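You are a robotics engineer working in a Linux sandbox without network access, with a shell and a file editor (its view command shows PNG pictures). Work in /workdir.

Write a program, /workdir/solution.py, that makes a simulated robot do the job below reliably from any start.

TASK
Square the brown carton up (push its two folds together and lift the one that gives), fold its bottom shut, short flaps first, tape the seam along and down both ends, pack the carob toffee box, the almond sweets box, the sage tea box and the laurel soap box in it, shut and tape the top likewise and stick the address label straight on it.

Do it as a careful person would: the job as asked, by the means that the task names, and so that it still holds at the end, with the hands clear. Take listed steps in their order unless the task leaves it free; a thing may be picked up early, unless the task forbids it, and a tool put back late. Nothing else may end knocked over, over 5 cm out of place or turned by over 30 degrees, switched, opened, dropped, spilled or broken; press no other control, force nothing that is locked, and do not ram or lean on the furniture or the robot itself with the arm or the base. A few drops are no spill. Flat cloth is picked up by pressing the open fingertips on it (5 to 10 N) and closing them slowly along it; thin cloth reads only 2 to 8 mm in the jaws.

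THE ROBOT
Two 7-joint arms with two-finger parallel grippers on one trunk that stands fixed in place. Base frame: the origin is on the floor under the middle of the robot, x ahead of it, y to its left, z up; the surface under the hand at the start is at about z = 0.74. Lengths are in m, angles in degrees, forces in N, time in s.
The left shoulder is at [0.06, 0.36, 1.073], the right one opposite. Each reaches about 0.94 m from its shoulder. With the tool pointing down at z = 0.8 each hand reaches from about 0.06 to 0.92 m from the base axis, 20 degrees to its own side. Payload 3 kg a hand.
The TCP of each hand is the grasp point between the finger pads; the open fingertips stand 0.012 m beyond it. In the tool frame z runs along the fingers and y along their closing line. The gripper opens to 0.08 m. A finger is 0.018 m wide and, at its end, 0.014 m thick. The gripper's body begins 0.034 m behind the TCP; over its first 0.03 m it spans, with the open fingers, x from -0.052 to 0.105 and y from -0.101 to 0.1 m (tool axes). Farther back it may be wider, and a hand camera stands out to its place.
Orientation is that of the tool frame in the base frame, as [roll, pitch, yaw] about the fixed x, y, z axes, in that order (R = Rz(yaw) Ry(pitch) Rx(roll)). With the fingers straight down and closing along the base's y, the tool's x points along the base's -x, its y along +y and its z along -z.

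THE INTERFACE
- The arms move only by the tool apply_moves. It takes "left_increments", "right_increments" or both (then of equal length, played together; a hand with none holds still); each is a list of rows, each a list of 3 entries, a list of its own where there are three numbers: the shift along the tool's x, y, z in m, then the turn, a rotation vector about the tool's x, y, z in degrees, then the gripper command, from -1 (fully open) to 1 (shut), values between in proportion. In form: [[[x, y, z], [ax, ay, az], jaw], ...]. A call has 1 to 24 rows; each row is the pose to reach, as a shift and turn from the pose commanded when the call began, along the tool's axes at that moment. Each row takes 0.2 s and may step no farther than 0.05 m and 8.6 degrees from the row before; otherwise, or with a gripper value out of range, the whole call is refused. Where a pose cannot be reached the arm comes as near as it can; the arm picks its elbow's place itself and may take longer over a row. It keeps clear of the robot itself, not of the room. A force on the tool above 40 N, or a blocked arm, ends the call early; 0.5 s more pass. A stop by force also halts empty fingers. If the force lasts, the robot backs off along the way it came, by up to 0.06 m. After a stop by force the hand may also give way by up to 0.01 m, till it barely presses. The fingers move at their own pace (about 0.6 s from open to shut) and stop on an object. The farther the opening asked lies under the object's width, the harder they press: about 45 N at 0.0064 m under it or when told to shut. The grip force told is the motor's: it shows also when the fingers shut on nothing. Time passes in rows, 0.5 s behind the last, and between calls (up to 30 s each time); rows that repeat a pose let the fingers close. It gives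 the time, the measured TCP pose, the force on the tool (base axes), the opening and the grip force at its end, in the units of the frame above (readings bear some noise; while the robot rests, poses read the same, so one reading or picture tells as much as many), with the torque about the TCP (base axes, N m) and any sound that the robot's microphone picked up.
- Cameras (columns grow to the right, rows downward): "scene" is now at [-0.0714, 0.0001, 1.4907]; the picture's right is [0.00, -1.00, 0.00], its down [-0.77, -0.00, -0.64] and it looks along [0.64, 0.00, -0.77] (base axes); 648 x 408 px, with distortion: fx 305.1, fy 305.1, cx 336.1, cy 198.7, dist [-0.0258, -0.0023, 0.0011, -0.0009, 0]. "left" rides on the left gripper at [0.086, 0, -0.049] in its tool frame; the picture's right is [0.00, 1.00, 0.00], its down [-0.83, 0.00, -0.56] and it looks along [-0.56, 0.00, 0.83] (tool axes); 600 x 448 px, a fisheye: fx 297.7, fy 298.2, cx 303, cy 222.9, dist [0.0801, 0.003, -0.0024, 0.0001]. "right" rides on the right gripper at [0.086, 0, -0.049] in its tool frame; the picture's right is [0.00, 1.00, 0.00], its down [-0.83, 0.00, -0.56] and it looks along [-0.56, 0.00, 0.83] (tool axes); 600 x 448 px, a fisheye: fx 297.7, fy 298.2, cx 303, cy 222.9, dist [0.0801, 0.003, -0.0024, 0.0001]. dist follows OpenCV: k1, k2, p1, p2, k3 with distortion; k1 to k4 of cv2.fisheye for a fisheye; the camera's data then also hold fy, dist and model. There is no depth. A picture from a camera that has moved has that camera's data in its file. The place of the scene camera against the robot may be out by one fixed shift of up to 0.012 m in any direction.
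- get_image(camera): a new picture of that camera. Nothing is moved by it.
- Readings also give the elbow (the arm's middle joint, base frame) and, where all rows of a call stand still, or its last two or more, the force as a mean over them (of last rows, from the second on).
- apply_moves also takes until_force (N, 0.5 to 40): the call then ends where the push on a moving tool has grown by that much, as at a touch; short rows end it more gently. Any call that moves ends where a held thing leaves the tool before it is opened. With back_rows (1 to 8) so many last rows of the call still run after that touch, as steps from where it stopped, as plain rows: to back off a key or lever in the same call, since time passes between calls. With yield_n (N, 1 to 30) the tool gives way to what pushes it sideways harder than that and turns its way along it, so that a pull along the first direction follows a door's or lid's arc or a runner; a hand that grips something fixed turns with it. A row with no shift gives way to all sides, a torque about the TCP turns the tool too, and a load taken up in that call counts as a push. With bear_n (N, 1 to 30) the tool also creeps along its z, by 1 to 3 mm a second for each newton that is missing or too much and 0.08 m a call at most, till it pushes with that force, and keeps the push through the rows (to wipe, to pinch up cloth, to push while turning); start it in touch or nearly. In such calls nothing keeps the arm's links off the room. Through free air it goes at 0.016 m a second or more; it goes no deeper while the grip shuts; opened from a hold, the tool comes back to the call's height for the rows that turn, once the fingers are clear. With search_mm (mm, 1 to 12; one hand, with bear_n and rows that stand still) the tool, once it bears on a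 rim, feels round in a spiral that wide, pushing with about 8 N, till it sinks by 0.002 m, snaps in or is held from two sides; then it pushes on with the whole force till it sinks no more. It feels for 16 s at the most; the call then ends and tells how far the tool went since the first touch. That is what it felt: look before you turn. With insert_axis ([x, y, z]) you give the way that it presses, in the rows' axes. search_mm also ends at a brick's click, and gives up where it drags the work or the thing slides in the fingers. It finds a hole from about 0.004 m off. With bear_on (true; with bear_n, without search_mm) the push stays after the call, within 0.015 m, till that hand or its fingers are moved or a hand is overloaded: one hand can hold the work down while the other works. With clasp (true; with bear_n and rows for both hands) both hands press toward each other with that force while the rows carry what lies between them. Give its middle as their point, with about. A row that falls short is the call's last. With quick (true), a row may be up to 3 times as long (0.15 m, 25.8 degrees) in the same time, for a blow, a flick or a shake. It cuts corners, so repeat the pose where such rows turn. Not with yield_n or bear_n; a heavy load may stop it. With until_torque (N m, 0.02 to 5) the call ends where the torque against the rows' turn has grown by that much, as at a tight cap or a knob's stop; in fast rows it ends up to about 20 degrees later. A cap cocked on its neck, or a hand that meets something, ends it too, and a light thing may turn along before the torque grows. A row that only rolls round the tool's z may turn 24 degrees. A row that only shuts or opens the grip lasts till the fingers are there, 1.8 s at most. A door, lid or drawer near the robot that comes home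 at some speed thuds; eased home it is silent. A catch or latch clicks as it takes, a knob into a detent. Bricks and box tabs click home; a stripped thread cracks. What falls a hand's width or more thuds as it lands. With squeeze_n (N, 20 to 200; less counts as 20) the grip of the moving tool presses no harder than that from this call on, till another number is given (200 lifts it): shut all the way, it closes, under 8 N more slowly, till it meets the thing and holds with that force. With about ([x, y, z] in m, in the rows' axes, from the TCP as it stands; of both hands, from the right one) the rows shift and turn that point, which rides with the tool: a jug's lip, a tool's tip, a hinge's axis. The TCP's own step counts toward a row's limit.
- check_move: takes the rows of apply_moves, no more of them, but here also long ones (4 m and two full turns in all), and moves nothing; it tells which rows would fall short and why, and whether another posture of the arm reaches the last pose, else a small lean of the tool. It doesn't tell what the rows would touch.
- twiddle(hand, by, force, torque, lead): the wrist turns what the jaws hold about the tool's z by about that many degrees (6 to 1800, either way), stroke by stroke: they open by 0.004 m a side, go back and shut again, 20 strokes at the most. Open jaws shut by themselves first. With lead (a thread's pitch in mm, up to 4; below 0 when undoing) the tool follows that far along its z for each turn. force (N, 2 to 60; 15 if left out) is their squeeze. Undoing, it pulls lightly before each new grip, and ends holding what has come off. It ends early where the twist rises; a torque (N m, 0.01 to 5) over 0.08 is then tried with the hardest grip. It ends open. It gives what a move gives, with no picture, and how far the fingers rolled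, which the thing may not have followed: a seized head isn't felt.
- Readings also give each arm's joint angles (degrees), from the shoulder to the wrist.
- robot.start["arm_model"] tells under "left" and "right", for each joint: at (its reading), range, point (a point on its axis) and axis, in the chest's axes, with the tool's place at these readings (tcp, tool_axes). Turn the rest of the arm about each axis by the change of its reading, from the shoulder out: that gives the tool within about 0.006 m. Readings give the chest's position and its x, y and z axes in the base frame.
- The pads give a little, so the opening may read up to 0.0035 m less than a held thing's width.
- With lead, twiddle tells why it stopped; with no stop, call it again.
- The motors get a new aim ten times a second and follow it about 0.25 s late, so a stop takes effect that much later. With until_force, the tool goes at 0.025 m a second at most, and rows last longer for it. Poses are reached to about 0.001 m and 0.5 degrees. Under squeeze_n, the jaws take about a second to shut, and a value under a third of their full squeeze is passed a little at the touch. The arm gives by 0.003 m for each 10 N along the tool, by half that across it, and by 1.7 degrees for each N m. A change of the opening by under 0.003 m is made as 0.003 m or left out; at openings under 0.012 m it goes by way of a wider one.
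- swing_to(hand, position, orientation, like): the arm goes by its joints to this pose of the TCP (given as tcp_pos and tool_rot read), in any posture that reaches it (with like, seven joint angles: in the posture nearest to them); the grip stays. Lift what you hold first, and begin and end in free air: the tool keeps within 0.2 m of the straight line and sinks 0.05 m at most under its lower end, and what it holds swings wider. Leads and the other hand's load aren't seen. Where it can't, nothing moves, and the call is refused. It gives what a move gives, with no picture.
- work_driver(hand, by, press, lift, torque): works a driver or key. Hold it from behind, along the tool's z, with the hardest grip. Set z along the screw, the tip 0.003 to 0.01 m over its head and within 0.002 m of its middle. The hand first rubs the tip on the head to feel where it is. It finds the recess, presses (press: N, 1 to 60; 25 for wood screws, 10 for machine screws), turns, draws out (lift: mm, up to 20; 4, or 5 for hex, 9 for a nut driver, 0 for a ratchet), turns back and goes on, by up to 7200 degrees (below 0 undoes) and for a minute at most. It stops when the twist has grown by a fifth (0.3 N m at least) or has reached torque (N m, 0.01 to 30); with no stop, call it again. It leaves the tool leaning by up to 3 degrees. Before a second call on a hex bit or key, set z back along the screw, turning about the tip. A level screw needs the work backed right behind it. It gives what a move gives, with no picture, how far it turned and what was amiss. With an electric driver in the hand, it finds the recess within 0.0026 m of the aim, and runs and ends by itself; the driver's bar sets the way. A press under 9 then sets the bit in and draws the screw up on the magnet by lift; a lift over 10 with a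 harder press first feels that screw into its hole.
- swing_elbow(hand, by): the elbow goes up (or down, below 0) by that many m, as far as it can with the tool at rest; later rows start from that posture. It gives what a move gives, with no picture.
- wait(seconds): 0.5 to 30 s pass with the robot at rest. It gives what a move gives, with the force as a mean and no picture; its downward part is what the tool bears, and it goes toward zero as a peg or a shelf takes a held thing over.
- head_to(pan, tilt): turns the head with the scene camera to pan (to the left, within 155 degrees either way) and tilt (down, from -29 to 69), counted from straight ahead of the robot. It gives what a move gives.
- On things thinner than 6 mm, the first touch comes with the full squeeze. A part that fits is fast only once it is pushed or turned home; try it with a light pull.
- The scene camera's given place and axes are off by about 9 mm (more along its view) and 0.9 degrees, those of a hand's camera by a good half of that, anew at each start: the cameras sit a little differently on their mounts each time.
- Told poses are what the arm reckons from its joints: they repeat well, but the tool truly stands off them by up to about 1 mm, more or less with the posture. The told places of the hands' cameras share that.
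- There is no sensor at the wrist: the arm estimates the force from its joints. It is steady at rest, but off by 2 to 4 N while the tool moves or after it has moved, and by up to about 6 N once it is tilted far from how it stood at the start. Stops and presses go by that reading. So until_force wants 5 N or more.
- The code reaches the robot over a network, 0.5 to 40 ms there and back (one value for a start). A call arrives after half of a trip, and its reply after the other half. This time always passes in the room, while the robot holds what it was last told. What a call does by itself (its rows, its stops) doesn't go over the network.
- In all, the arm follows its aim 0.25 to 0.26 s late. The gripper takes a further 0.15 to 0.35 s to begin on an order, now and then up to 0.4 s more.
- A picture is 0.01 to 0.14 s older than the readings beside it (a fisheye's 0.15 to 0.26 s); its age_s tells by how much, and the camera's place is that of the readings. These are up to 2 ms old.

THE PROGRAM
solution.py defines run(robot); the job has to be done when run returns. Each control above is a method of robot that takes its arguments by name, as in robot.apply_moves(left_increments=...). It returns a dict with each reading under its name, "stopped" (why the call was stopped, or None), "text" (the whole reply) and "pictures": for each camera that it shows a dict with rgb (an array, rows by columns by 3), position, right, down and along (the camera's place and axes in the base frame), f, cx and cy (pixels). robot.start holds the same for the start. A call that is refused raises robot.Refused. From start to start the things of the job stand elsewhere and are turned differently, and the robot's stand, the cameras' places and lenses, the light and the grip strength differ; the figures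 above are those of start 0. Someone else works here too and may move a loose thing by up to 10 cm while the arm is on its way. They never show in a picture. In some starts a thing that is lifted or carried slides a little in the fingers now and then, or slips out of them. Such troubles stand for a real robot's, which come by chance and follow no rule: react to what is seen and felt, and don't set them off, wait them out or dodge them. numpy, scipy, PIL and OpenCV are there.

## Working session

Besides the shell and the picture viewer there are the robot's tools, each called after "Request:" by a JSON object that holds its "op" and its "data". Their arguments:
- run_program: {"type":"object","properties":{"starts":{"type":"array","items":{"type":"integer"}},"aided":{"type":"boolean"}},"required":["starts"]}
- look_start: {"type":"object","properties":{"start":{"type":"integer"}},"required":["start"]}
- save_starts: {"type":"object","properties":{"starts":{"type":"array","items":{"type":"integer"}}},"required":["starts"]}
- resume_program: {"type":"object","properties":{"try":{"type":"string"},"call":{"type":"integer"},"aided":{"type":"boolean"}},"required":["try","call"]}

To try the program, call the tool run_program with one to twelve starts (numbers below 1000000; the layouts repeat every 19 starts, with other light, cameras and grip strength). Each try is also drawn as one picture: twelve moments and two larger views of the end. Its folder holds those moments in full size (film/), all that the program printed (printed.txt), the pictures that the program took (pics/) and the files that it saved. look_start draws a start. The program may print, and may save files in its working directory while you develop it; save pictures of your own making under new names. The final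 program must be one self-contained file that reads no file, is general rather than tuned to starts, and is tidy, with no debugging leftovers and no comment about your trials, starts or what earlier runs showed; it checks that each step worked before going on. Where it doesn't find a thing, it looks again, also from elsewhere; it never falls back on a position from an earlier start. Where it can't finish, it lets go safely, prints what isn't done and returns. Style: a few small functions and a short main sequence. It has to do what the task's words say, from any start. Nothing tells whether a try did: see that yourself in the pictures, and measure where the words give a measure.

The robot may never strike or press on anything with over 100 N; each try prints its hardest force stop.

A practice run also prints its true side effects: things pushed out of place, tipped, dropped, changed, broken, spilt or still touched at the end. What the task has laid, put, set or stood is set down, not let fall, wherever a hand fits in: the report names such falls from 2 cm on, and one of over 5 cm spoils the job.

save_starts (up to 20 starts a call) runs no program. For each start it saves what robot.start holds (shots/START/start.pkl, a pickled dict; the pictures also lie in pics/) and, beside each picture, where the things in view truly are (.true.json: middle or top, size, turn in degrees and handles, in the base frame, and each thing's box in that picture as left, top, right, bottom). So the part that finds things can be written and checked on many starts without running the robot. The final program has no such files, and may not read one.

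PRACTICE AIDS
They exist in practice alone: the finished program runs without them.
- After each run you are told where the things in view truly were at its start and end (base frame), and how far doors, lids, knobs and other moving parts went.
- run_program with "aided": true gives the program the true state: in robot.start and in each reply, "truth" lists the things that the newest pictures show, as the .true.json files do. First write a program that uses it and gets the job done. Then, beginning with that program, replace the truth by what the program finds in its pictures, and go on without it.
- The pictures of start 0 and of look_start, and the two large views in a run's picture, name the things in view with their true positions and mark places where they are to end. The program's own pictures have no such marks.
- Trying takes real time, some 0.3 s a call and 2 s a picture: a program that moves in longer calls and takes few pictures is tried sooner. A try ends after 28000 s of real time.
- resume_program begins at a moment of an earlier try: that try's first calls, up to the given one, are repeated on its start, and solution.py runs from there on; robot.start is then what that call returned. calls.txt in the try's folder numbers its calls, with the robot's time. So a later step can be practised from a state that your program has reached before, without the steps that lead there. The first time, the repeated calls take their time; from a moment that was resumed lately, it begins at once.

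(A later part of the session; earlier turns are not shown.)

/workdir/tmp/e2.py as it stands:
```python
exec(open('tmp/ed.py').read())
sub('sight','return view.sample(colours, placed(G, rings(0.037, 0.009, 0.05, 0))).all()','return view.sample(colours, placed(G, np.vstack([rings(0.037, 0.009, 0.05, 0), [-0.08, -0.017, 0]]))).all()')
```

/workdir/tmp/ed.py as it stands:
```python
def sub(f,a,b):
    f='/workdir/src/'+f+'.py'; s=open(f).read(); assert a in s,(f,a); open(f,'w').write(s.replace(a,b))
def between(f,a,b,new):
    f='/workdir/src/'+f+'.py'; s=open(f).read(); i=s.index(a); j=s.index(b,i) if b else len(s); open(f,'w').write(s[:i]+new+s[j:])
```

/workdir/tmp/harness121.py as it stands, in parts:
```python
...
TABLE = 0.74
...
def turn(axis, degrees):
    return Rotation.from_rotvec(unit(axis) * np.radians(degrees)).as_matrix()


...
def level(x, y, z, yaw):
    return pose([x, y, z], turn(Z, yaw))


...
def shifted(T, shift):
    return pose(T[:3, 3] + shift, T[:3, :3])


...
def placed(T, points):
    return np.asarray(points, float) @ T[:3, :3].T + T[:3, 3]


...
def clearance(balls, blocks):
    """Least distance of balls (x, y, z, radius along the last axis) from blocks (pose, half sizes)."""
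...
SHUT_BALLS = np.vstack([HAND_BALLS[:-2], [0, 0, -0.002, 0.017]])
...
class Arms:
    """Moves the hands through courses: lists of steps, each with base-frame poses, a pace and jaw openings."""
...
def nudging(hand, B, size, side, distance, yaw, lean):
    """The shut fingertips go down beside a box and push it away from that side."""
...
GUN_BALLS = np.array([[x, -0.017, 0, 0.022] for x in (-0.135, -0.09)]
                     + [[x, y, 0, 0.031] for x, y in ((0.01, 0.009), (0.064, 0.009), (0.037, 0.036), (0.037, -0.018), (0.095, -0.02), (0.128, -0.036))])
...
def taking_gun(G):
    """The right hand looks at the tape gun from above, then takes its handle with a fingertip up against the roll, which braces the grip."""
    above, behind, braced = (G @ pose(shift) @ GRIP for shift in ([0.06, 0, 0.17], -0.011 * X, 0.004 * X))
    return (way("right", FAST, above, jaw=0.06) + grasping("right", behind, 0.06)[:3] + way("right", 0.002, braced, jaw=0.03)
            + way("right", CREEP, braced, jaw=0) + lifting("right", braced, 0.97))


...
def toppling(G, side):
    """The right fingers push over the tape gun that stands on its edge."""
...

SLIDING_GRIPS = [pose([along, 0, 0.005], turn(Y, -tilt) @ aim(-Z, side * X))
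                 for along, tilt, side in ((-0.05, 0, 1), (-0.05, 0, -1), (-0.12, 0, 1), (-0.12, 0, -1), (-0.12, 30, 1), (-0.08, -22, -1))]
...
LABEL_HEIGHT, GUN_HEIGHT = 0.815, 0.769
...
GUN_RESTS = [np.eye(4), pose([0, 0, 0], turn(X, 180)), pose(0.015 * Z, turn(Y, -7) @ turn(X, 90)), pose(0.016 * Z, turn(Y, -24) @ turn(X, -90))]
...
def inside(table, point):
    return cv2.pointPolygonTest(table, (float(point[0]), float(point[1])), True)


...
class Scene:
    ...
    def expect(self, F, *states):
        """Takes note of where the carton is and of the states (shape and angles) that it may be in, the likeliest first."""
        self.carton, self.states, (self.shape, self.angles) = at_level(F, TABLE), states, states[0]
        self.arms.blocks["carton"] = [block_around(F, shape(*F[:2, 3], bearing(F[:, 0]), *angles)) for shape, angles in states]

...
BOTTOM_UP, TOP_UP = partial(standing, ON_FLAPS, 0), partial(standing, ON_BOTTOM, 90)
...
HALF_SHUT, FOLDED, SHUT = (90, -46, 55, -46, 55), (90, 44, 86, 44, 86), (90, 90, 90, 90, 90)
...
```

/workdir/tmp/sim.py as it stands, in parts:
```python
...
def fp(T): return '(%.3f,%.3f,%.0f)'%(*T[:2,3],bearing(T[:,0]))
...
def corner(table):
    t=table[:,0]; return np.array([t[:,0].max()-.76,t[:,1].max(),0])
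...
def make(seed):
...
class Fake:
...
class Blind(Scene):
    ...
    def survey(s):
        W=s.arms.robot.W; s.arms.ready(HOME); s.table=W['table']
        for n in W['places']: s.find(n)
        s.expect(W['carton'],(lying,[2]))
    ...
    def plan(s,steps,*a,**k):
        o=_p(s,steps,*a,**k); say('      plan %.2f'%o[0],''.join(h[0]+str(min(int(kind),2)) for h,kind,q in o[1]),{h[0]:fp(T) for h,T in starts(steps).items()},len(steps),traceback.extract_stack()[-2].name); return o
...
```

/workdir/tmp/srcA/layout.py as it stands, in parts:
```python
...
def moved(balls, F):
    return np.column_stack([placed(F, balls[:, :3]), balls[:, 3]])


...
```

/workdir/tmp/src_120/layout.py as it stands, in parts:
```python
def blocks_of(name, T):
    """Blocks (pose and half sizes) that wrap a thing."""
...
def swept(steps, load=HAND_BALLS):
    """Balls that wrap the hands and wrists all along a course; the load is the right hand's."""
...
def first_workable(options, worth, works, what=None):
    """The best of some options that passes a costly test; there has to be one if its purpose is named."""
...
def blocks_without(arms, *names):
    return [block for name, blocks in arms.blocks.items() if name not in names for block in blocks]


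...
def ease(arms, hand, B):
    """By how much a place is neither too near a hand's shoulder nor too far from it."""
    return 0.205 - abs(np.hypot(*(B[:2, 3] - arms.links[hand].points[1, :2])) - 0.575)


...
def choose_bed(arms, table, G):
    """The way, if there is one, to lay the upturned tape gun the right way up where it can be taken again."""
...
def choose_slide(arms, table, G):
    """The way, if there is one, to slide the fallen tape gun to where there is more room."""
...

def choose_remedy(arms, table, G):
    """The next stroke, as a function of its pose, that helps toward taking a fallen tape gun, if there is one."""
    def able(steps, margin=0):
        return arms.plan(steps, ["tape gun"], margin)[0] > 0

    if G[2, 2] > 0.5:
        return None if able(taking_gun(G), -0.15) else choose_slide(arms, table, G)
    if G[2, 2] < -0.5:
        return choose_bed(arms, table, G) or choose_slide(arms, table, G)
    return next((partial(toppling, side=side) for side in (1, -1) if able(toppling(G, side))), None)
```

Request:
{"op": "run_program", "data": {"starts": [7,3,9,1], "aided": true}}

```text
start 7: the program ran to its end; ended at 1014 s after 600 calls; force stops 0; side effects: none; picture: runs/126_start7/film.png
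truly, at the start (base frame, m): brown carton middle [0.586, -0.197, 0.742], turned 177.0 degrees; carob toffee box middle [0.38, 0.117, 0.756], turned -91.0 degrees; brown carton inside top [0.588, -0.158, 0.818], turned 177.0 degrees; almond sweets box middle [0.371, 0.218, 0.758], turned -93.0 degrees; sage tea box middle [0.556, 0.21, 0.76], turned 173.0 degrees; laurel soap box middle [0.469, 0.004, 0.755], turned -49.0 degrees; address label middle [0.635, 0.08, 0.815], turned -90.0 degrees; brown carton front top flap middle [0.582, -0.281, 0.742], turned to 0.0 degrees (shut 90.0, open 0.0); brown carton back top flap middle [0.432, -0.273, 0.751], turned to 0.0 degrees (shut 90.0, open 0.0); brown carton left top flap middle [0.607, -0.278, 0.748], turned to 0.0 degrees (shut 90.0, open 0.0); brown carton left wall middle [0.611, -0.199, 0.748], turned to 2.0 degrees (shut 90.0, open 0.0); brown carton back wall middle [0.436, -0.189, 0.751], turned to 178.0 degrees (shut 90.0, open 0.0); brown carton right wall middle [0.411, -0.188, 0.744], turned to 2.0 degrees (shut 90.0, open 0.0); label feeder middle [0.661, 0.08, 0.777], turned -90.0 degrees; brown carton left bottom flap middle [0.615, -0.119, 0.748], turned to 0.0 degrees (shut 90.0, open 0.0); brown carton front bottom flap middle [0.591, -0.114, 0.742], turned to 0.0 degrees (shut 90.0, open 0.0)
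truly, at the end (base frame, m): carob toffee box middle [0.38, 0.117, 0.756], turned -91.0 degrees; brown carton inside top [0.591, -0.151, 0.818], turned 173.0 degrees; almond sweets box middle [0.371, 0.218, 0.758], turned -93.0 degrees; sage tea box middle [0.556, 0.21, 0.76], turned 173.0 degrees; laurel soap box middle [0.469, 0.004, 0.755], turned -49.0 degrees; address label middle [0.635, 0.08, 0.815], turned -90.0 degrees
truly, parts that move: brown carton front top flap turns from 90 (shut) to 0 (open) degrees: 0 at the start, 0 to 0.3 on the way, 0.3 at the end; brown carton back top flap turns from 90 (shut) to 0 (open) degrees: 0 at the start, 0 to 0.5 on the way, 0.5 at the end; brown carton left top flap turns from 90 (shut) to 0 (open) degrees: 0 at the start, -0.2 to 0 on the way, -0.2 at the end; brown carton left wall turns from 90 (shut) to 0 (open) degrees: 2 at the start, 2 to 2 on the way, 2 at the end; brown carton back wall turns from 90 (shut) to 0 (open) degrees: 178 at the start, 178 to 178 on the way, 178 at the end; brown carton right wall turns from 90 (shut) to 0 (open) degrees: 2 at the start, 2 to 2 on the way, 2 at the end; brown carton left bottom flap turns from 90 (shut) to 0 (open) degrees: 0 at the start, 0 to 0 on the way, 0 at the end; brown carton front bottom flap turns from 90 (shut) to 0 (open) degrees: 0 at the start, 0 to 0.1 on the way, 0.1 at the end
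U U U | -90: D D D D D D D U U U U home U | -105: D D D D D D D U U U U home U | 90: U U U U home U | -125: U U U U home U | 110: E- E- E- U U U U U U U U U U U U U U U GAVE UP ['the arms find no way to their next place', 'the arms find no way to their next place', 'the arms find no way to their next place', 'the arms find no way to their next place', 'the arms find no way to their next place', 'the arms find no way to their next place', 'the arms find no way to their next place']

start 3: the program ran to its end; ended at 213 s after 156 calls; force stops 0; side effects: none; picture: runs/126_start3/film.png
truly, at the start (base frame, m): brown carton middle [0.405, -0.175, 0.742], turned -90.0 degrees; carob toffee box middle [0.282, -0.033, 0.756], turned -5.0 degrees; brown carton inside top [0.365, -0.175, 0.818], turned -90.0 degrees; almond sweets box middle [0.29, 0.152, 0.758], turned -76.0 degrees; sage tea box middle [0.442, 0.012, 0.76], turned -52.0 degrees; laurel soap box middle [0.468, 0.212, 0.755], turned -92.0 degrees; address label middle [0.535, 0.08, 0.815], turned -90.0 degrees; brown carton back wall middle [0.405, -0.325, 0.751], turned to 178.0 degrees (shut 90.0, open 0.0); brown carton back top flap middle [0.489, -0.325, 0.751], turned to 0.0 degrees (shut 90.0, open 0.0); brown carton back bottom flap middle [0.321, -0.325, 0.751], turned to 0.0 degrees (shut 90.0, open 0.0); label feeder middle [0.561, 0.08, 0.777], turned -90.0 degrees; brown carton front top flap middle [0.489, -0.175, 0.742], turned to 0.0 degrees (shut 90.0, open 0.0); brown carton left wall middle [0.405, -0.15, 0.748], turned to 2.0 degrees (shut 90.0, open 0.0); brown carton left top flap middle [0.485, -0.15, 0.748], turned to 0.0 degrees (shut 90.0, open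 0.0); brown carton front bottom flap middle [0.321, -0.175, 0.742], turned to 0.0 degrees (shut 90.0, open 0.0); brown carton left bottom flap middle [0.325, -0.15, 0.748], turned to 0.0 degrees (shut 90.0, open 0.0)
truly, at the end (base frame, m): brown carton middle [0.392, -0.147, 0.745], turned -86.0 degrees; carob toffee box middle [0.281, -0.03, 0.756], turned -1.0 degrees; brown carton inside top [0.353, -0.153, 0.822], turned -86.0 degrees; almond sweets box middle [0.29, 0.152, 0.758], turned -76.0 degrees; sage tea box middle [0.442, 0.012, 0.76], turned -52.0 degrees; laurel soap box middle [0.468, 0.212, 0.755], turned -92.0 degrees; address label middle [0.535, 0.08, 0.815], turned -90.0 degrees; red tape gun middle [0.297, -0.349, 0.789], turned -22.0 degrees; brown carton back bottom flap middle [0.319, -0.303, 0.749], turned to 0.4 degrees (shut 90.0, open 0.0); brown carton back wall middle [0.402, -0.297, 0.749], turned to 178.0 degrees (shut 90.0, open 0.0); brown carton front bottom flap middle [0.309, -0.153, 0.745], turned to 0.3 degrees (shut 90.0, open 0.0); brown carton left bottom flap middle [0.311, -0.128, 0.753], turned to -0.4 degrees (shut 90.0, open 0.0); brown carton left wall middle [0.391, -0.123, 0.753], turned to 2.0 degrees (shut 90.0, open 0.0); brown carton back top flap middle [0.486, -0.292, 0.749], turned to -0.4 degrees (shut 90.0, open 0.0); brown carton front top flap middle [0.476, -0.142, 0.746], turned to 0.4 degrees (shut 90.0, open 0.0); brown carton left top flap middle [0.47, -0.117, 0.753], turned to -0.0 degrees (shut 90.0, open 0.0)
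truly, parts that move: brown carton back wall turns from 90 (shut) to 0 (open) degrees: 178 at the start, 178 to 178 on the way, 178 at the end; brown carton back top flap turns from 90 (shut) to 0 (open) degrees: 0 at the start, -0.4 to 0 on the way, -0.4 at the end; brown carton back bottom flap turns from 90 (shut) to 0 (open) degrees: 0 at the start, 0 to 0.4 on the way, 0.4 at the end; brown carton front top flap turns from 90 (shut) to 0 (open) degrees: 0 at the start, 0 to 0.4 on the way, 0.4 at the end; brown carton left wall turns from 90 (shut) to 0 (open) degrees: 2 at the start, 2 to 2 on the way, 2 at the end; brown carton left top flap turns from 90 (shut) to 0 (open) degrees: 0 at the start, 0 to 0 on the way, -0 at the end; brown carton front bottom flap turns from 90 (shut) to 0 (open) degrees: 0 at the start, 0 to 0.3 on the way, 0.3 at the end; brown carton left bottom flap turns from 90 (shut) to 0 (open) degrees: 0 at the start, -0.4 to 0 on the way, -0.4 at the end
U U U | -90: E- E- E- E- E- E- E- E- E- E- E- E- E- E- E- E- E- E- E- E- E- GAVE UP ['the tape gun cannot be laid the right way up', 'the tape gun cannot be laid the right way up', 'the tape gun cannot be laid the right way up', 'the tape gun cannot be laid the right way up', 'the tape gun cannot be laid the right way up', 'the tape gun cannot be laid the right way up', 'the tape gun cannot be laid the right way up']

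start 9: the program ran to its end; ended at 345 s after 219 calls; force stops 0; side effects: none; picture: runs/126_start9/film.png
truly, at the start (base frame, m): brown carton middle [0.385, -0.112, 0.742], turned -72.0 degrees; carob toffee box middle [0.375, 0.104, 0.756], turned 130.0 degrees; brown carton inside top [0.348, -0.124, 0.818], turned -72.0 degrees; almond sweets box middle [0.346, 0.261, 0.758], turned -72.0 degrees; sage tea box middle [0.552, 0.095, 0.76], turned 80.0 degrees; laurel soap box middle [0.452, 0.247, 0.755], turned 108.0 degrees; address label middle [0.586, 0.231, 0.815], turned -101.0 degrees; leaflet middle [0.817, -0.207, 0.873], turned -88.0 degrees; label feeder middle [0.612, 0.226, 0.777], turned -101.0 degrees; brown carton back top flap middle [0.512, -0.227, 0.751], turned to 0.0 degrees (shut 90.0, open 0.0); red tape gun middle [0.498, -0.414, 0.769], turned 27.0 degrees; brown carton back wall middle [0.433, -0.254, 0.751], turned to 178.0 degrees (shut 90.0, open 0.0); brown carton front top flap middle [0.465, -0.085, 0.742], turned to 0.0 degrees (shut 90.0, open 0.0); brown carton left top flap middle [0.453, -0.063, 0.748], turned to 0.0 degrees (shut 90.0, open 0.0); brown carton left wall middle [0.377, -0.088, 0.748], turned to 2.0 degrees (shut 90.0, open 0.0); brown carton back bottom flap middle [0.353, -0.28, 0.751], turned to 0.0 degrees (shut 90.0, open 0.0)
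truly, at the end (base frame, m): brown carton middle [0.387, -0.088, 0.742], turned -77.0 degrees; carob toffee box middle [0.375, 0.104, 0.756], turned 130.0 degrees; brown carton inside top [0.348, -0.097, 0.819], turned -77.0 degrees; almond sweets box middle [0.346, 0.261, 0.758], turned -72.0 degrees; sage tea box middle [0.552, 0.095, 0.76], turned 80.0 degrees; laurel soap box middle [0.452, 0.247, 0.755], turned 108.0 degrees; address label middle [0.586, 0.231, 0.815], turned -101.0 degrees
truly, parts that move: brown carton back top flap turns from 90 (shut) to 0 (open) degrees: 0 at the start, 0 to 0.3 on the way, 0.3 at the end; brown carton back wall turns from 90 (shut) to 0 (open) degrees: 178 at the start, 178 to 178 on the way, 178 at the end; brown carton front top flap turns from 90 (shut) to 0 (open) degrees: 0 at the start, 0 to 0 on the way, 0 at the end; brown carton left top flap turns from 90 (shut) to 0 (open) degrees: 0 at the start, 0 to 0 on the way, 0 at the end; brown carton left wall turns from 90 (shut) to 0 (open) degrees: 2 at the start, 2 to 2 on the way, 2 at the end; brown carton back bottom flap turns from 90 (shut) to 0 (open) degrees: 0 at the start, 0 to 0.5 on the way, 0.5 at the end; brown carton left bottom flap turns from 90 (shut) to 0 (open) degrees: 0 at the start, 0 to 0 on the way, 0 at the end; brown carton front bottom flap turns from 90 (shut) to 0 (open) degrees: 0 at the start, 0 to 0 on the way, 0 at the end
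U U U | -90: U U U U U U U U U U U U U U GAVE UP ['the arms find no way to their next place', 'the arms find no way to their next place', 'the arms find no way to their next place', 'the arms find no way to their next place', 'the arms find no way to their next place', 'the arms find no way to their next place', 'the arms find no way to their next place']

start 1: the program ran to its end; ended at 555 s after 445 calls; force stops 0; side effects: pp gun on the floor; picture: runs/126_start1/film.png
truly, at the start (base frame, m): brown carton middle [0.614, -0.239, 0.742], turned -81.0 degrees; carob toffee box middle [0.423, -0.016, 0.756], turned -120.0 degrees; brown carton inside top [0.575, -0.245, 0.818], turned -81.0 degrees; almond sweets box middle [0.442, 0.165, 0.758], turned -138.0 degrees; sage tea box middle [0.55, -0.044, 0.76], turned -77.0 degrees; laurel soap box middle [0.436, -0.267, 0.755], turned -50.0 degrees; address label middle [0.669, -0.047, 0.815], turned -91.0 degrees; brown carton back bottom flap middle [0.555, -0.4, 0.751], turned to 0.0 degrees (shut 90.0, open 0.0); brown carton back wall middle [0.638, -0.387, 0.751], turned to 178.0 degrees (shut 90.0, open 0.0); label feeder middle [0.695, -0.048, 0.777], turned -91.0 degrees; brown carton front bottom flap middle [0.531, -0.252, 0.742], turned to 0.0 degrees (shut 90.0, open 0.0); red tape gun middle [0.573, -0.595, 0.769], turned -10.0 degrees; brown carton left bottom flap middle [0.531, -0.227, 0.748], turned to 0.0 degrees (shut 90.0, open 0.0); brown carton back top flap middle [0.721, -0.373, 0.751], turned to 0.0 degrees (shut 90.0, open 0.0); brown carton left wall middle [0.61, -0.214, 0.748], turned to 2.0 degrees (shut 90.0, open 0.0); brown carton front top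 flap middle [0.697, -0.225, 0.742], turned to 0.0 degrees (shut 90.0, open 0.0)
truly, at the end (base frame, m): brown carton middle [0.613, -0.244, 0.742], turned -71.0 degrees; carob toffee box middle [0.423, -0.016, 0.756], turned -120.0 degrees; brown carton inside top [0.575, -0.257, 0.818], turned -71.0 degrees; almond sweets box middle [0.442, 0.165, 0.758], turned -138.0 degrees; sage tea box middle [0.55, -0.044, 0.76], turned -77.0 degrees; laurel soap box middle [0.436, -0.267, 0.755], turned -50.0 degrees; address label middle [0.669, -0.047, 0.815], turned -91.0 degrees; label feeder middle [0.695, -0.048, 0.777], turned -91.0 degrees
truly, parts that move: brown carton back bottom flap turns from 90 (shut) to 0 (open) degrees: 0 at the start, 0 to 0.4 on the way, 0.4 at the end; brown carton back wall turns from 90 (shut) to 0 (open) degrees: 178 at the start, 178 to 178 on the way, 178 at the end; brown carton front bottom flap turns from 90 (shut) to 0 (open) degrees: 0 at the start, 0 to 0.5 on the way, 0.5 at the end; brown carton left bottom flap turns from 90 (shut) to 0 (open) degrees: 0 at the start, -0.6 to 0 on the way, -0.6 at the end; brown carton back top flap turns from 90 (shut) to 0 (open) degrees: 0 at the start, -0.9 to 0 on the way, -0.9 at the end; brown carton left wall turns from 90 (shut) to 0 (open) degrees: 2 at the start, 2 to 2 on the way, 2 at the end; brown carton front top flap turns from 90 (shut) to 0 (open) degrees: 0 at the start, 0 to 0 on the way, -0 at the end; brown carton left top flap turns from 90 (shut) to 0 (open) degrees: 0 at the start, 0 to 0.4 on the way, 0.4 at the end
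U U U | -90: U U U U home U U U | -105: U U U U home U | 90: GAVE UP ['a move was stopped (stopped in row 5 (right hand): the held ', 'the tape gun is nowhere to be seen', 'the tape gun is nowhere to be seen', 'the tape gun is nowhere to be seen', 'the tape gun is nowhere to be seen', 'the tape gun is nowhere to be seen', 'the tape gun is nowhere to be seen', 'the tape gun is nowhere to be seen']
```

```bash
cd /workdir; cp tmp/final_120.py solution.py; for d in $(ls -dt runs/*/ | head -4); do echo $d; grep -E "STAGE|GUN|FAILED|Error" $d/log.txt | grep -v "up1.0.*, 0.0)" | cut -c1-135 | head -26; done
```

```text
runs/126_start7/
   GUN (0.523,-0.524,10) up1.0 y0.0 true ([0.544, -0.556, 0.769], 10.0, 0)
   GUN (0.543,-0.548,9) up1.0 y0.0 true ([0.544, -0.556, 0.769], 10.0, 0)
   GUN (0.543,-0.555,11) up1.0 y0.0 true ([0.544, -0.556, 0.769], 10.0, 0)
STAGE -90 [ 0.5959 -0.646   0.8758]
   GUN (0.424,-0.396,-13) up-1.0 y0.0 true ([0.419, -0.402, 0.767], -11.0, 174)
   GUN (0.416,-0.403,-7) up-1.0 y0.0 true None
   GUN (0.425,-0.394,-13) up-1.0 y0.0 true ([0.419, -0.402, 0.767], -11.0, 174)
   GUN (0.416,-0.399,-11) up-1.0 y0.0 true ([0.419, -0.402, 0.767], -11.0, 174)
   GUN (0.547,-0.645,70) up-1.0 y0.0 true ([0.549, -0.646, 0.767], 70.0, 175)
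   GUN (0.545,-0.645,68) up-1.0 y0.0 true ([0.547, -0.647, 0.767], 69.0, 176)
   GUN (0.543,-0.647,68) up-1.0 y0.0 true ([0.545, -0.647, 0.767], 69.0, 176)
   GUN (0.553,-0.644,66) up1.0 y0.0 true ([0.554, -0.646, 0.769], 66.0, 0)
   GUN (0.551,-0.644,65) up1.0 y0.0 true ([0.554, -0.646, 0.769], 66.0, 0)
   GUN (0.554,-0.646,67) up1.0 y0.0 true ([0.554, -0.646, 0.769], 66.0, 0)
   GUN (0.544,-0.552,10) up1.0 y0.0 true ([0.547, -0.553, 0.769], 10.0, 0)
   GUN (0.546,-0.552,11) up1.0 y0.0 true ([0.547, -0.553, 0.769], 10.0, 0)
STAGE -105 [ 0.5947 -0.6418  0.8762]
   GUN (0.415,-0.370,44) up-1.0 y0.0 true ([0.417, -0.373, 0.768], 47.0, 174)
   GUN (0.415,-0.370,44) up-1.0 y0.0 true ([0.417, -0.373, 0.768], 47.0, 174)
   GUN (0.417,-0.374,47) up-1.0 y0.0 true ([0.417, -0.373, 0.768], 47.0, 174)
   GUN (0.414,-0.375,46) up-1.0 y0.0 true ([0.417, -0.373, 0.768], 47.0, 174)
   GUN (0.548,-0.748,-1) up-1.0 y0.0 true ([0.552, -0.75, 0.767], 0.0, 176)
   GUN (0.550,-0.741,-4) up-1.0 y0.0 true ([0.552, -0.75, 0.767], 0.0, 176)
   GUN (0.548,-0.747,0) up-1.0 y0.0 true ([0.552, -0.75, 0.767], 0.0, 176)
   GUN (0.555,-0.687,66) up1.0 y0.0 true ([0.556, -0.689, 0.769], 65.0, 0)
   GUN (0.554,-0.687,65) up1.0 y0.0 true ([0.556, -0.689, 0.769], 65.0, 0)
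runs/126_start1/
   GUN (0.594,-0.604,-10) up1.0 y0.0 true ([0.573, -0.595, 0.769], -10.0, 0)
   GUN (0.579,-0.587,-10) up1.0 y0.0 true ([0.573, -0.595, 0.769], -10.0, 0)
   GUN (0.575,-0.597,-9) up1.0 y0.0 true ([0.573, -0.595, 0.769], -10.0, 0)
STAGE -90 [ 0.6277 -0.6883  0.8758]
   GUN (0.657,-0.734,-9) up1.0 y0.0 true None
   GUN (0.650,-0.744,-8) up1.0 y0.0 true ([0.651, -0.744, 0.769], -8.0, 0)
   GUN (0.653,-0.746,-8) up1.0 y0.0 true ([0.651, -0.744, 0.769], -8.0, 0)
   GUN (0.579,-0.598,-10) up1.0 y0.0 true ([0.579, -0.596, 0.769], -10.0, 0)
   GUN (0.581,-0.598,-9) up1.0 y0.0 true ([0.579, -0.596, 0.769], -10.0, 0)
  FAILED a move was stopped (stopped in row 5 (right hand): the held thing left the tool; the commanded pose is now the measured one) r
   GUN (0.594,-0.590,-10) up1.0 y0.0 true ([0.589, -0.598, 0.769], -10.0, 0)
   GUN (0.591,-0.600,-9) up1.0 y0.0 true ([0.589, -0.598, 0.769], -10.0, 0)
STAGE -105 [ 0.6264 -0.6841  0.8762]
   GUN (0.444,-0.551,-26) up1.0 y0.0 true ([0.436, -0.556, 0.769], -27.0, 0)
   GUN (0.434,-0.555,-27) up1.0 y0.0 true ([0.436, -0.556, 0.769], -27.0, 0)
   GUN (0.437,-0.558,-26) up1.0 y0.0 true ([0.436, -0.556, 0.769], -27.0, 0)
   GUN (0.578,-0.599,-10) up1.0 y0.0 true ([0.58, -0.597, 0.769], -10.0, 0)
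   GUN (0.580,-0.599,-9) up1.0 y0.0 true ([0.58, -0.597, 0.769], -10.0, 0)
STAGE 90 [ 0.6715 -0.663   0.8802]
  FAILED the tape gun is nowhere to be seen run:2275 insist:1681 return_gun:2051 find:1526 seek:1519 [] [1.0, 0.98, 0.98, 1.0]
  FAILED the tape gun is nowhere to be seen run:2275 insist:1681 return_gun:2051 find:1526 seek:1519 [] [1.0, 0.98, 0.98, 1.0]
  FAILED the tape gun is nowhere to be seen run:2275 insist:1681 return_gun:2051 find:1526 seek:1519 [] [1.0, 0.98, 0.98, 1.0]
  FAILED the tape gun is nowhere to be seen run:2275 insist:1681 return_gun:2051 find:1526 seek:1519 [] [1.0, 0.98, 0.98, 1.0]
  FAILED the tape gun is nowhere to be seen run:2275 insist:1681 return_gun:2051 find:1526 seek:1519 [] [1.0, 0.98, 0.98, 1.0]
  FAILED the tape gun is nowhere to be seen run:2275 insist:1681 return_gun:2051 find:1526 seek:1519 [] [1.0, 0.98, 0.98, 1.0]
  FAILED the tape gun is nowhere to be seen run:2275 insist:1681 return_gun:2051 find:1526 seek:1519 [] [1.0, 0.98, 0.98, 1.0]
runs/126_start9/
   GUN (0.516,-0.418,27) up1.0 y0.0 true ([0.498, -0.414, 0.769], 27.0, 0)
   GUN (0.501,-0.418,27) up1.0 y0.0 true ([0.498, -0.414, 0.769], 27.0, 0)
   GUN (0.498,-0.416,28) up1.0 y0.0 true ([0.498, -0.414, 0.769], 27.0, 0)
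STAGE -90 [ 0.5507 -0.5066  0.8758]
   GUN (0.320,-0.418,-53) up1.0 y0.0 true ([0.318, -0.413, 0.769], -53.0, 0)
   GUN (0.318,-0.414,-53) up1.0 y0.0 true ([0.318, -0.413, 0.769], -53.0, 0)
  FAILED the arms find no way to their next place return_gun:2054 take_gun:2023 at_thing:1636 approach:1617 ready:373 ['-48.22 r2l0', '
   GUN (0.320,-0.418,-53) up1.0 y0.0 true None
   GUN (0.318,-0.414,-52) up1.0 y0.0 true ([0.318, -0.413, 0.769], -53.0, 0)
  FAILED the arms find no way to their next place return_gun:2054 take_gun:2023 at_thing:1636 approach:1617 ready:373 ['-48.64 r2l0', '
   GUN (0.320,-0.418,-53) up1.0 y0.0 true None
   GUN (0.319,-0.414,-53) up1.0 y0.0 true ([0.318, -0.413, 0.769], -53.0, 0)
  FAILED the arms find no way to their next place return_gun:2054 take_gun:2023 at_thing:1636 approach:1617 ready:373 ['-46.34 r2l0', '
   GUN (0.320,-0.418,-53) up1.0 y0.0 true None
   GUN (0.318,-0.414,-53) up1.0 y0.0 true ([0.318, -0.413, 0.769], -53.0, 0)
  FAILED the arms find no way to their next place return_gun:2054 take_gun:2023 at_thing:1636 approach:1617 ready:373 ['-48.33 r2l0', '
   GUN (0.320,-0.418,-53) up1.0 y0.0 true None
   GUN (0.319,-0.414,-53) up1.0 y0.0 true ([0.318, -0.413, 0.769], -53.0, 0)
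  FAILED the arms find no way to their next place return_gun:2054 take_gun:2023 at_thing:1636 approach:1617 ready:373 ['-46.47 r2l0', '
   GUN (0.320,-0.418,-53) up1.0 y0.0 true None
   GUN (0.319,-0.414,-53) up1.0 y0.0 true ([0.318, -0.413, 0.769], -53.0, 0)
  FAILED the arms find no way to their next place return_gun:2054 take_gun:2023 at_thing:1636 approach:1617 ready:373 ['-46.85 r2l0', '
   GUN (0.320,-0.418,-53) up1.0 y0.0 true None
   GUN (0.319,-0.414,-53) up1.0 y0.0 true ([0.318, -0.413, 0.769], -53.0, 0)
  FAILED the arms find no way to their next place return_gun:2054 take_gun:2023 at_thing:1636 approach:1617 ready:373 ['-45.93 r2l0', '
runs/126_start3/
   GUN (0.452,-0.540,10) up1.0 y0.0 true ([0.444, -0.556, 0.769], 10.0, 0)
   GUN (0.441,-0.550,9) up1.0 y0.0 true ([0.444, -0.556, 0.769], 10.0, 0)
   GUN (0.442,-0.554,11) up1.0 y0.0 true ([0.444, -0.556, 0.769], 10.0, 0)
STAGE -90 [ 0.4945 -0.6453  0.8758]
   GUN (0.296,-0.351,-25) up0.0 y-0.9 true ([0.297, -0.349, 0.789], -22.0, 88)
   GUN (0.296,-0.351,-25) up0.0 y-0.9 true ([0.297, -0.349, 0.789], -22.0, 88)
   GUN (0.293,-0.348,-27) up0.0 y-0.9 true ([0.297, -0.349, 0.789], -22.0, 88)
  FAILED the tape gun cannot be laid the right way up run:2275 insist:1681 return_gun:2054 take_gun:2022 right_gun:2013 ['-6.42 r2l0', 
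   GUN (0.295,-0.347,-23) up0.0 y-0.9 true ([0.297, -0.349, 0.789], -22.0, 88)
   GUN (0.296,-0.348,-25) up0.0 y-0.9 true ([0.297, -0.349, 0.789], -22.0, 88)
   GUN (0.294,-0.348,-27) up0.0 y-0.9 true ([0.297, -0.349, 0.789], -22.0, 88)
  FAILED the tape gun cannot be laid the right way up run:2275 insist:1681 return_gun:2054 take_gun:2022 right_gun:2013 ['-5.97 r2l0', 
   GUN (0.296,-0.349,-25) up0.0 y-0.9 true ([0.297, -0.349, 0.789], -22.0, 88)
   GUN (0.295,-0.347,-23) up0.0 y-0.9 true ([0.297, -0.349, 0.789], -22.0, 88)
   GUN (0.294,-0.348,-27) up0.0 y-0.9 true ([0.297, -0.349, 0.789], -22.0, 88)
  FAILED the tape gun cannot be laid the right way up run:2275 insist:1681 return_gun:2054 take_gun:2022 right_gun:2013 ['-5.90 r2l0', 
   GUN (0.297,-0.351,-25) up0.0 y-0.9 true ([0.297, -0.349, 0.789], -22.0, 88)
   GUN (0.295,-0.349,-25) up0.0 y-0.9 true ([0.297, -0.349, 0.789], -22.0, 88)
   GUN (0.292,-0.351,-29) up0.0 y-0.9 true ([0.297, -0.349, 0.789], -22.0, 88)
  FAILED the tape gun cannot be laid the right way up run:2275 insist:1681 return_gun:2054 take_gun:2022 right_gun:2013 ['-8.47 r2l0', 
   GUN (0.296,-0.350,-25) up0.0 y-0.9 true ([0.297, -0.349, 0.789], -22.0, 88)
   GUN (0.296,-0.351,-25) up0.0 y-0.9 true ([0.297, -0.349, 0.789], -22.0, 88)
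   GUN (0.292,-0.348,-29) up0.0 y-0.9 true ([0.297, -0.349, 0.789], -22.0, 88)
  FAILED the tape gun cannot be laid the right way up run:2275 insist:1681 return_gun:2054 take_gun:2022 right_gun:2013 ['-8.51 r2l0', 
   GUN (0.298,-0.352,-25) up0.0 y-0.9 true ([0.297, -0.349, 0.789], -22.0, 88)
   GUN (0.297,-0.351,-25) up0.0 y-0.9 true ([0.297, -0.349, 0.789], -22.0, 88)
```

```bash
cd /workdir; export OMP_NUM_THREADS=1; grep -E "STAGE|GUN|FAILED" runs/126_start7/log.txt | sed -n '/STAGE 110/,$p' | head -7 | cut -c1-150; grep -n "^def nudging" -A16 src/strokes.py; grep -n "    def plan" -A32 src/arms.py; grep -n "^SHUT_BALLS\|^HAND_BALLS\|^WRIST_BALLS\|^TIP\|TIP," src/*.py | cut -c1-220; python3 tmp/mont.py 3 0.8 $(ls runs/126_start{7,3,9}/film/11_*)
```

```text
STAGE 110 [ 0.6349 -0.6142  0.9227]
   GUN (0.604,-0.767,106) up0.0 y-0.9 true None
   GUN (0.605,-0.769,106) up0.0 y-0.9 true None
   GUN (0.604,-0.767,107) up0.0 y-0.9 true ([0.599, -0.776, 0.789], 103.0, 90)
   GUN (0.734,-0.758,78) up1.0 y0.0 true ([0.736, -0.759, 0.769], 78.0, 0)
   GUN (0.733,-0.758,78) up1.0 y0.0 true ([0.736, -0.759, 0.769], 78.0, 0)
   GUN (0.734,-0.759,79) up1.0 y0.0 true ([0.736, -0.759, 0.769], 78.0, 0)
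40:def nudging(hand, B, size, side, distance, yaw, lean):
41-    """The shut fingertips go down beside a box and push it away from that side."""
42-    def tips(s, back=0):
43-        return leaning(B @ level(0, 0, 0, 90 * side), [s - size[side % 2] / 2 - TIP, 0, -0.012], turn(Z, yaw)[:, 0], -lean) @ pose(-back * Z)
44-
45-    return (way(hand, FAST, tips(-0.016, 0.11), jaw=0) + way(hand, EASY, tips(-0.016, 0.04)) + way(hand, 0.005, tips(-0.016), until=TOUCH)
46-            + way(hand, SLOW, tips(distance), tips(distance - 0.016)) + way(hand, EASY, tips(distance - 0.016, 0.11)))
47-
48-
49-def lifting(hand, T, height):
50-    return way(hand, 0.01, hovering(T, 0.04)) + way(hand, BRISK, hovering(T, height - T[2, 3]))
51-
52-
53-def lowering(hand, T, height):
54-    return way(hand, BRISK, hovering(T, height - T[2, 3]), hovering(T, 0.04)) + way(hand, CREEP, T)
55-
56-
96:    def plan(self, steps, touched=(), margin=0, anew=True):
97-        """Worth of a course (above 0 if it is safe), and how and in which order the hands get to its start."""
98-        self.keep_in_touch()
99-        left, right = (self.options(h, steps, touched, anew) for h in HANDS)
100-        lw, rw = left["ways"][:, None], right["ways"][None]
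101-        orders = [np.minimum(apart(lw[:, :, 1:], rw[:, :, :1]), apart(lw[:, :, -1:], rw[:, :, 1:])).min(-1),
102-                  np.minimum(apart(lw[:, :, :1], rw[:, :, 1:]), apart(lw[:, :, 1:], rw[:, :, -1:])).min(-1)]
103-        between = np.minimum(apart(left["tracks"][:, None], right["tracks"][None]).min(-1) + 0.01, np.max(orders, 0)) / 0.04
104-        marks = np.minimum(np.minimum.outer(left["marks"], right["marks"]), between) - margin
105-        worth = np.where(marks > 0, 3 + np.minimum(marks, 0.5) + 0.15 * marks - np.add.outer(left["costs"], right["costs"]), marks)
106-        i, j = np.unravel_index(worth.argmax(), worth.shape)
107-        entries = [(h, found["kinds"][k], found["postures"][k]) for h, found, k in zip(HANDS, (left, right), (i, j))]
108-        ease = [min(order[i, j], 0.02) + 0.015 * (kind > 1) + 0.01 * order[i, j] for order, (_, kind, _) in zip(orders, entries)]
109-        return worth[i, j], entries if ease[0] >= ease[1] else entries[::-1]
110-
111-    def poised(self, steps, touched):
112-        """Whether the hands are about at the start of a course, in postures that can follow all of it."""
113-        return all(close(self.aimed[h], T, 0.02, 8) for h, T in starts(steps).items()) and self.plan(steps, touched, -0.16, False)[0] > 0
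114-
115-    def ready(self, *courses, touched=()):
116-        """Brings the hands to the start of the best of some courses, in postures that can follow all of it; tells which that is."""
117-        for attempt in range(4):
118-            plans = [self.plan(steps, touched, -0.05 * attempt) for steps in courses]
119-            best = int(np.argmax([worth for worth, _ in plans]))
120-            first = starts(courses[best])
121-            self.opening.update({h: jaw for step in courses[best] for h, jaw in step["jaws"].items() if step[h] is first[h]})
122-            if plans[best][0] > 0 and all(self.enter(h, first[h], kind, q) for h, kind, q in plans[best][1] if h in first):
123-                self.settle()
124-                return best
125-            self.withdraw(attempt)
126-        raise Failed("the arms find no way to their next place")
127-
128-    def swing(self, hand, T, posture, splits=3):
src/motion.py:13:TIP, FINGER = 0.012, 0.009
src/reach.py:24:HAND_BALLS = np.array([[0, y, -0.058, 0.03] for y in (-0.072, -0.025, 0.025, 0.072)]
src/reach.py:27:SHUT_BALLS = np.vstack([HAND_BALLS[:-2], [0, 0, -0.002, 0.017]])
src/reach.py:28:WRIST_BALLS = np.array([[0, 0, -0.24, 0.052], [0, 0, -0.185, 0.05], [0, 0, -0.13, 0.047]])
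src/strokes.py:43:        return leaning(B @ level(0, 0, 0, 90 * side), [s - size[side % 2] / 2 - TIP, 0, -0.012], turn(Z, yaw)[:, 0], -lean) @ pose(-back * Z)
```

View /workdir/tmp/a.jpg

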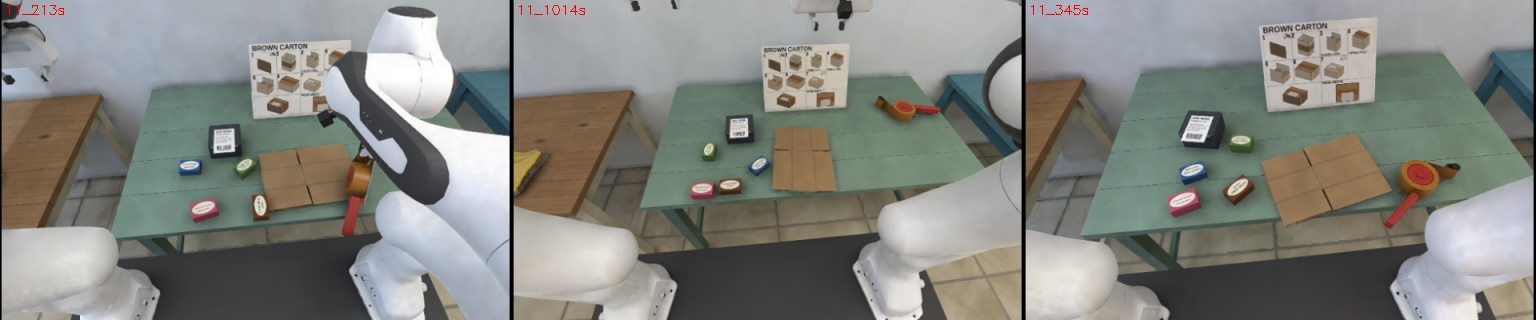

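```bash
cd /workdir; export OMP_NUM_THREADS=1; cat > tmp/e3.py <<'EOF'
exec(open('tmp/ed.py').read())
sub('strokes','''SLIDING_GRIPS = [''','''def pushing(G, push):
    """The right fingertips push the fallen tape gun along by its roll; a push has a heading, and a yaw and lean of the hand."""
    return nudging("right", level(*placed(G, [0.037, 0.009, 0])[:2], TABLE + 0.05, push[0]), [0.106], 0, 0.08, *push[1:])


SLIDING_GRIPS = [''')
sub('layout','''def choose_remedy(arms, table, G):''','''def choose_push(arms, table, G):
    """The way, if there is one, to push the fallen tape gun into easier reach."""
    others = blocks_without(arms, "tape gun")

    @cache
    def gain(heading, distance=0.08):
        goal = shifted(G, distance * turn(Z, heading)[:, 0])
        return ease(arms, "right", goal) + min(0.05, clearance(moved(GUN_BALLS, goal), others)) + 2 * min(0.12, inside(table, placed(goal, 0.037 * X)))

    def room(push):
        return clearance(swept(pushing(G, push)[:3], SHUT_BALLS), others + blocks_of("tape gun", G)[1:])

    pushes = [push for push in product(range(0, 360, 20), range(0, 360, 90), (30, 0, -20)) if gain(push[0]) > gain(0, 0) + 0.02 and room(push) > 0.005]
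    push = first_workable(pushes, lambda push: gain(push[0]) + 5e-4 * push[2], lambda push: arms.plan(pushing(G, push), ["tape gun"])[0] > 0)
    return push and partial(pushing, push=push)


def choose_remedy(arms, table, G):''')
between('layout','''    if G[2, 2] > 0.5:
        return None if able(taking_gun''',None,'''    if G[2, 2] > 0.5:
        return None if able(taking_gun(G), -0.15) else choose_slide(arms, table, G) or choose_push(arms, table, G)
    if G[2, 2] < -0.5:
        return choose_bed(arms, table, G) or choose_slide(arms, table, G) or choose_push(arms, table, G)
    return next((partial(toppling, side=side) for side in (1, -1) if able(toppling(G, side))), None) or choose_push(arms, table, G)
''')
EOF
python3 tmp/e3.py; tail -12 src/layout.py; cat > tmp/gp.py <<'EOF'
import sys; A=sys.argv[1:]; sys.argv=sys.argv[:1]
exec(open('/workdir/tmp/sim.py').read().split("if __name__")[0]); P=builtins.print
def setup(seed,flat):
    W,rng=make(seed); R=Fake(W,rng,0,0); R.scene=type('S',(),dict(step='tape',shape=lying,busy=False)); arms=Arms(R); arms.keep_in_touch=lambda:None; sc=R.scene=Blind(arms); sc.step='tape'; sc.survey()
    if not flat:
        c=corner(W['table']); sc.expect(level(c[0]+.18,c[1]-.63,TABLE,222),(TOP_UP,SHUT))
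    return arms,sc,rng
def chain_(arms,sc,G):
    o=[]
    for _ in range(4):
        t=time.time(); r=choose_remedy(arms,sc.table,G)
        if not r: o.append('take' if G[2,2]>.5 and arms.plan(taking_gun(G),['tape gun'],-.15)[0]>0 else 'STUCK'); break
        o.append(r.func.__name__+str(r.keywords.get('push',''))+'%.0fs'%(time.time()-t))
        if r.func is not pushing: break
        G=shifted(G,.08*turn(Z,r.keywords['push'][0])[:,0])
    return o
if A[0]=='0':
    for seed,G in ((3,level(.296,-.35,GUN_HEIGHT,-24)@GUN_RESTS[3]),(9,level(.318,-.413,GUN_HEIGHT,-53)),(7,level(.735,-.759,GUN_HEIGHT,78))):
        arms,sc,_=setup(seed,True); P(seed,chain_(arms,sc,G))
t0=time.time(); res=[]
for seed in (range(0,19,2) if A[0]=='0' else range(1,19,2)):
    arms,sc,rng=setup(seed,False); H=sc.places['tape gun']; n=0
    while n<8 and time.time()-t0<80:
        G=level(*(H[:2,3]+[-.03,-.03]+rng.normal(0,.13,2)),GUN_HEIGHT,rng.normal(30,80))@GUN_RESTS[rng.choice([0,0,1,1,2,3])]
        if inside(sc.table,placed(G,.02*X))<.04 or clearance(moved(GUN_BALLS,G),blocks_without(arms,'tape gun'))<0: continue
        n+=1; o=chain_(arms,sc,G); res.append(('push' in o[0],o[-1]=='STUCK'))
        if any(res[-1]): P(seed,fp(G),'up%.0f'%G[2,2],o)
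P(len(res),'stuck before',sum(any(r) for r in res),'now',sum(r[1] for r in res))
EOF
python3 tmp/gp.py 1 > tmp/gp1.out 2>&1 & python3 tmp/gp.py 0; wait; cat tmp/gp1.out
```

```text
def choose_remedy(arms, table, G):
    """The next stroke, as a function of its pose, that helps toward taking a fallen tape gun, if there is one."""
    def able(steps, margin=0):
        return arms.plan(steps, ["tape gun"], margin)[0] > 0

    if G[2, 2] > 0.5:
        return None if able(taking_gun(G), -0.15) else choose_slide(arms, table, G) or choose_push(arms, table, G)
    if G[2, 2] < -0.5:
        return choose_bed(arms, table, G) or choose_slide(arms, table, G) or choose_push(arms, table, G)
    return next((partial(toppling, side=side) for side in (1, -1) if able(toppling(G, side))), None) or choose_push(arms, table, G)
3 ['pushing(280, 0, 30)3s', 'toppling0s']
9 ['pushing(0, 180, 30)1s', 'take']
7 ['pushing(140, 180, 30)1s', 'take']
6 (0.740,-0.879,-116) up-1 ['pushing(60, 270, 30)11s', 'STUCK']
8 (0.778,-0.733,88) up1 ['pushing(160, 180, 30)1s', 'take']
12 (0.786,-0.622,-53) up0 ['pushing(180, 180, 30)1s', 'toppling0s']
59 stuck before 3 now 1
1 (0.736,-0.825,-167) up1 ['pushing(140, 180, 30)1s', 'take']
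1 (0.869,-0.757,-70) up-1 ['STUCK']
11 (0.302,-0.495,67) up0 ['pushing(340, 180, 30)1s', 'toppling0s']
17 (0.821,-0.724,-164) up0 ['pushing(100, 270, 30)6s', 'pushing(160, 180, 30)1s', 'toppling0s']
72 stuck before 4 now 1
```

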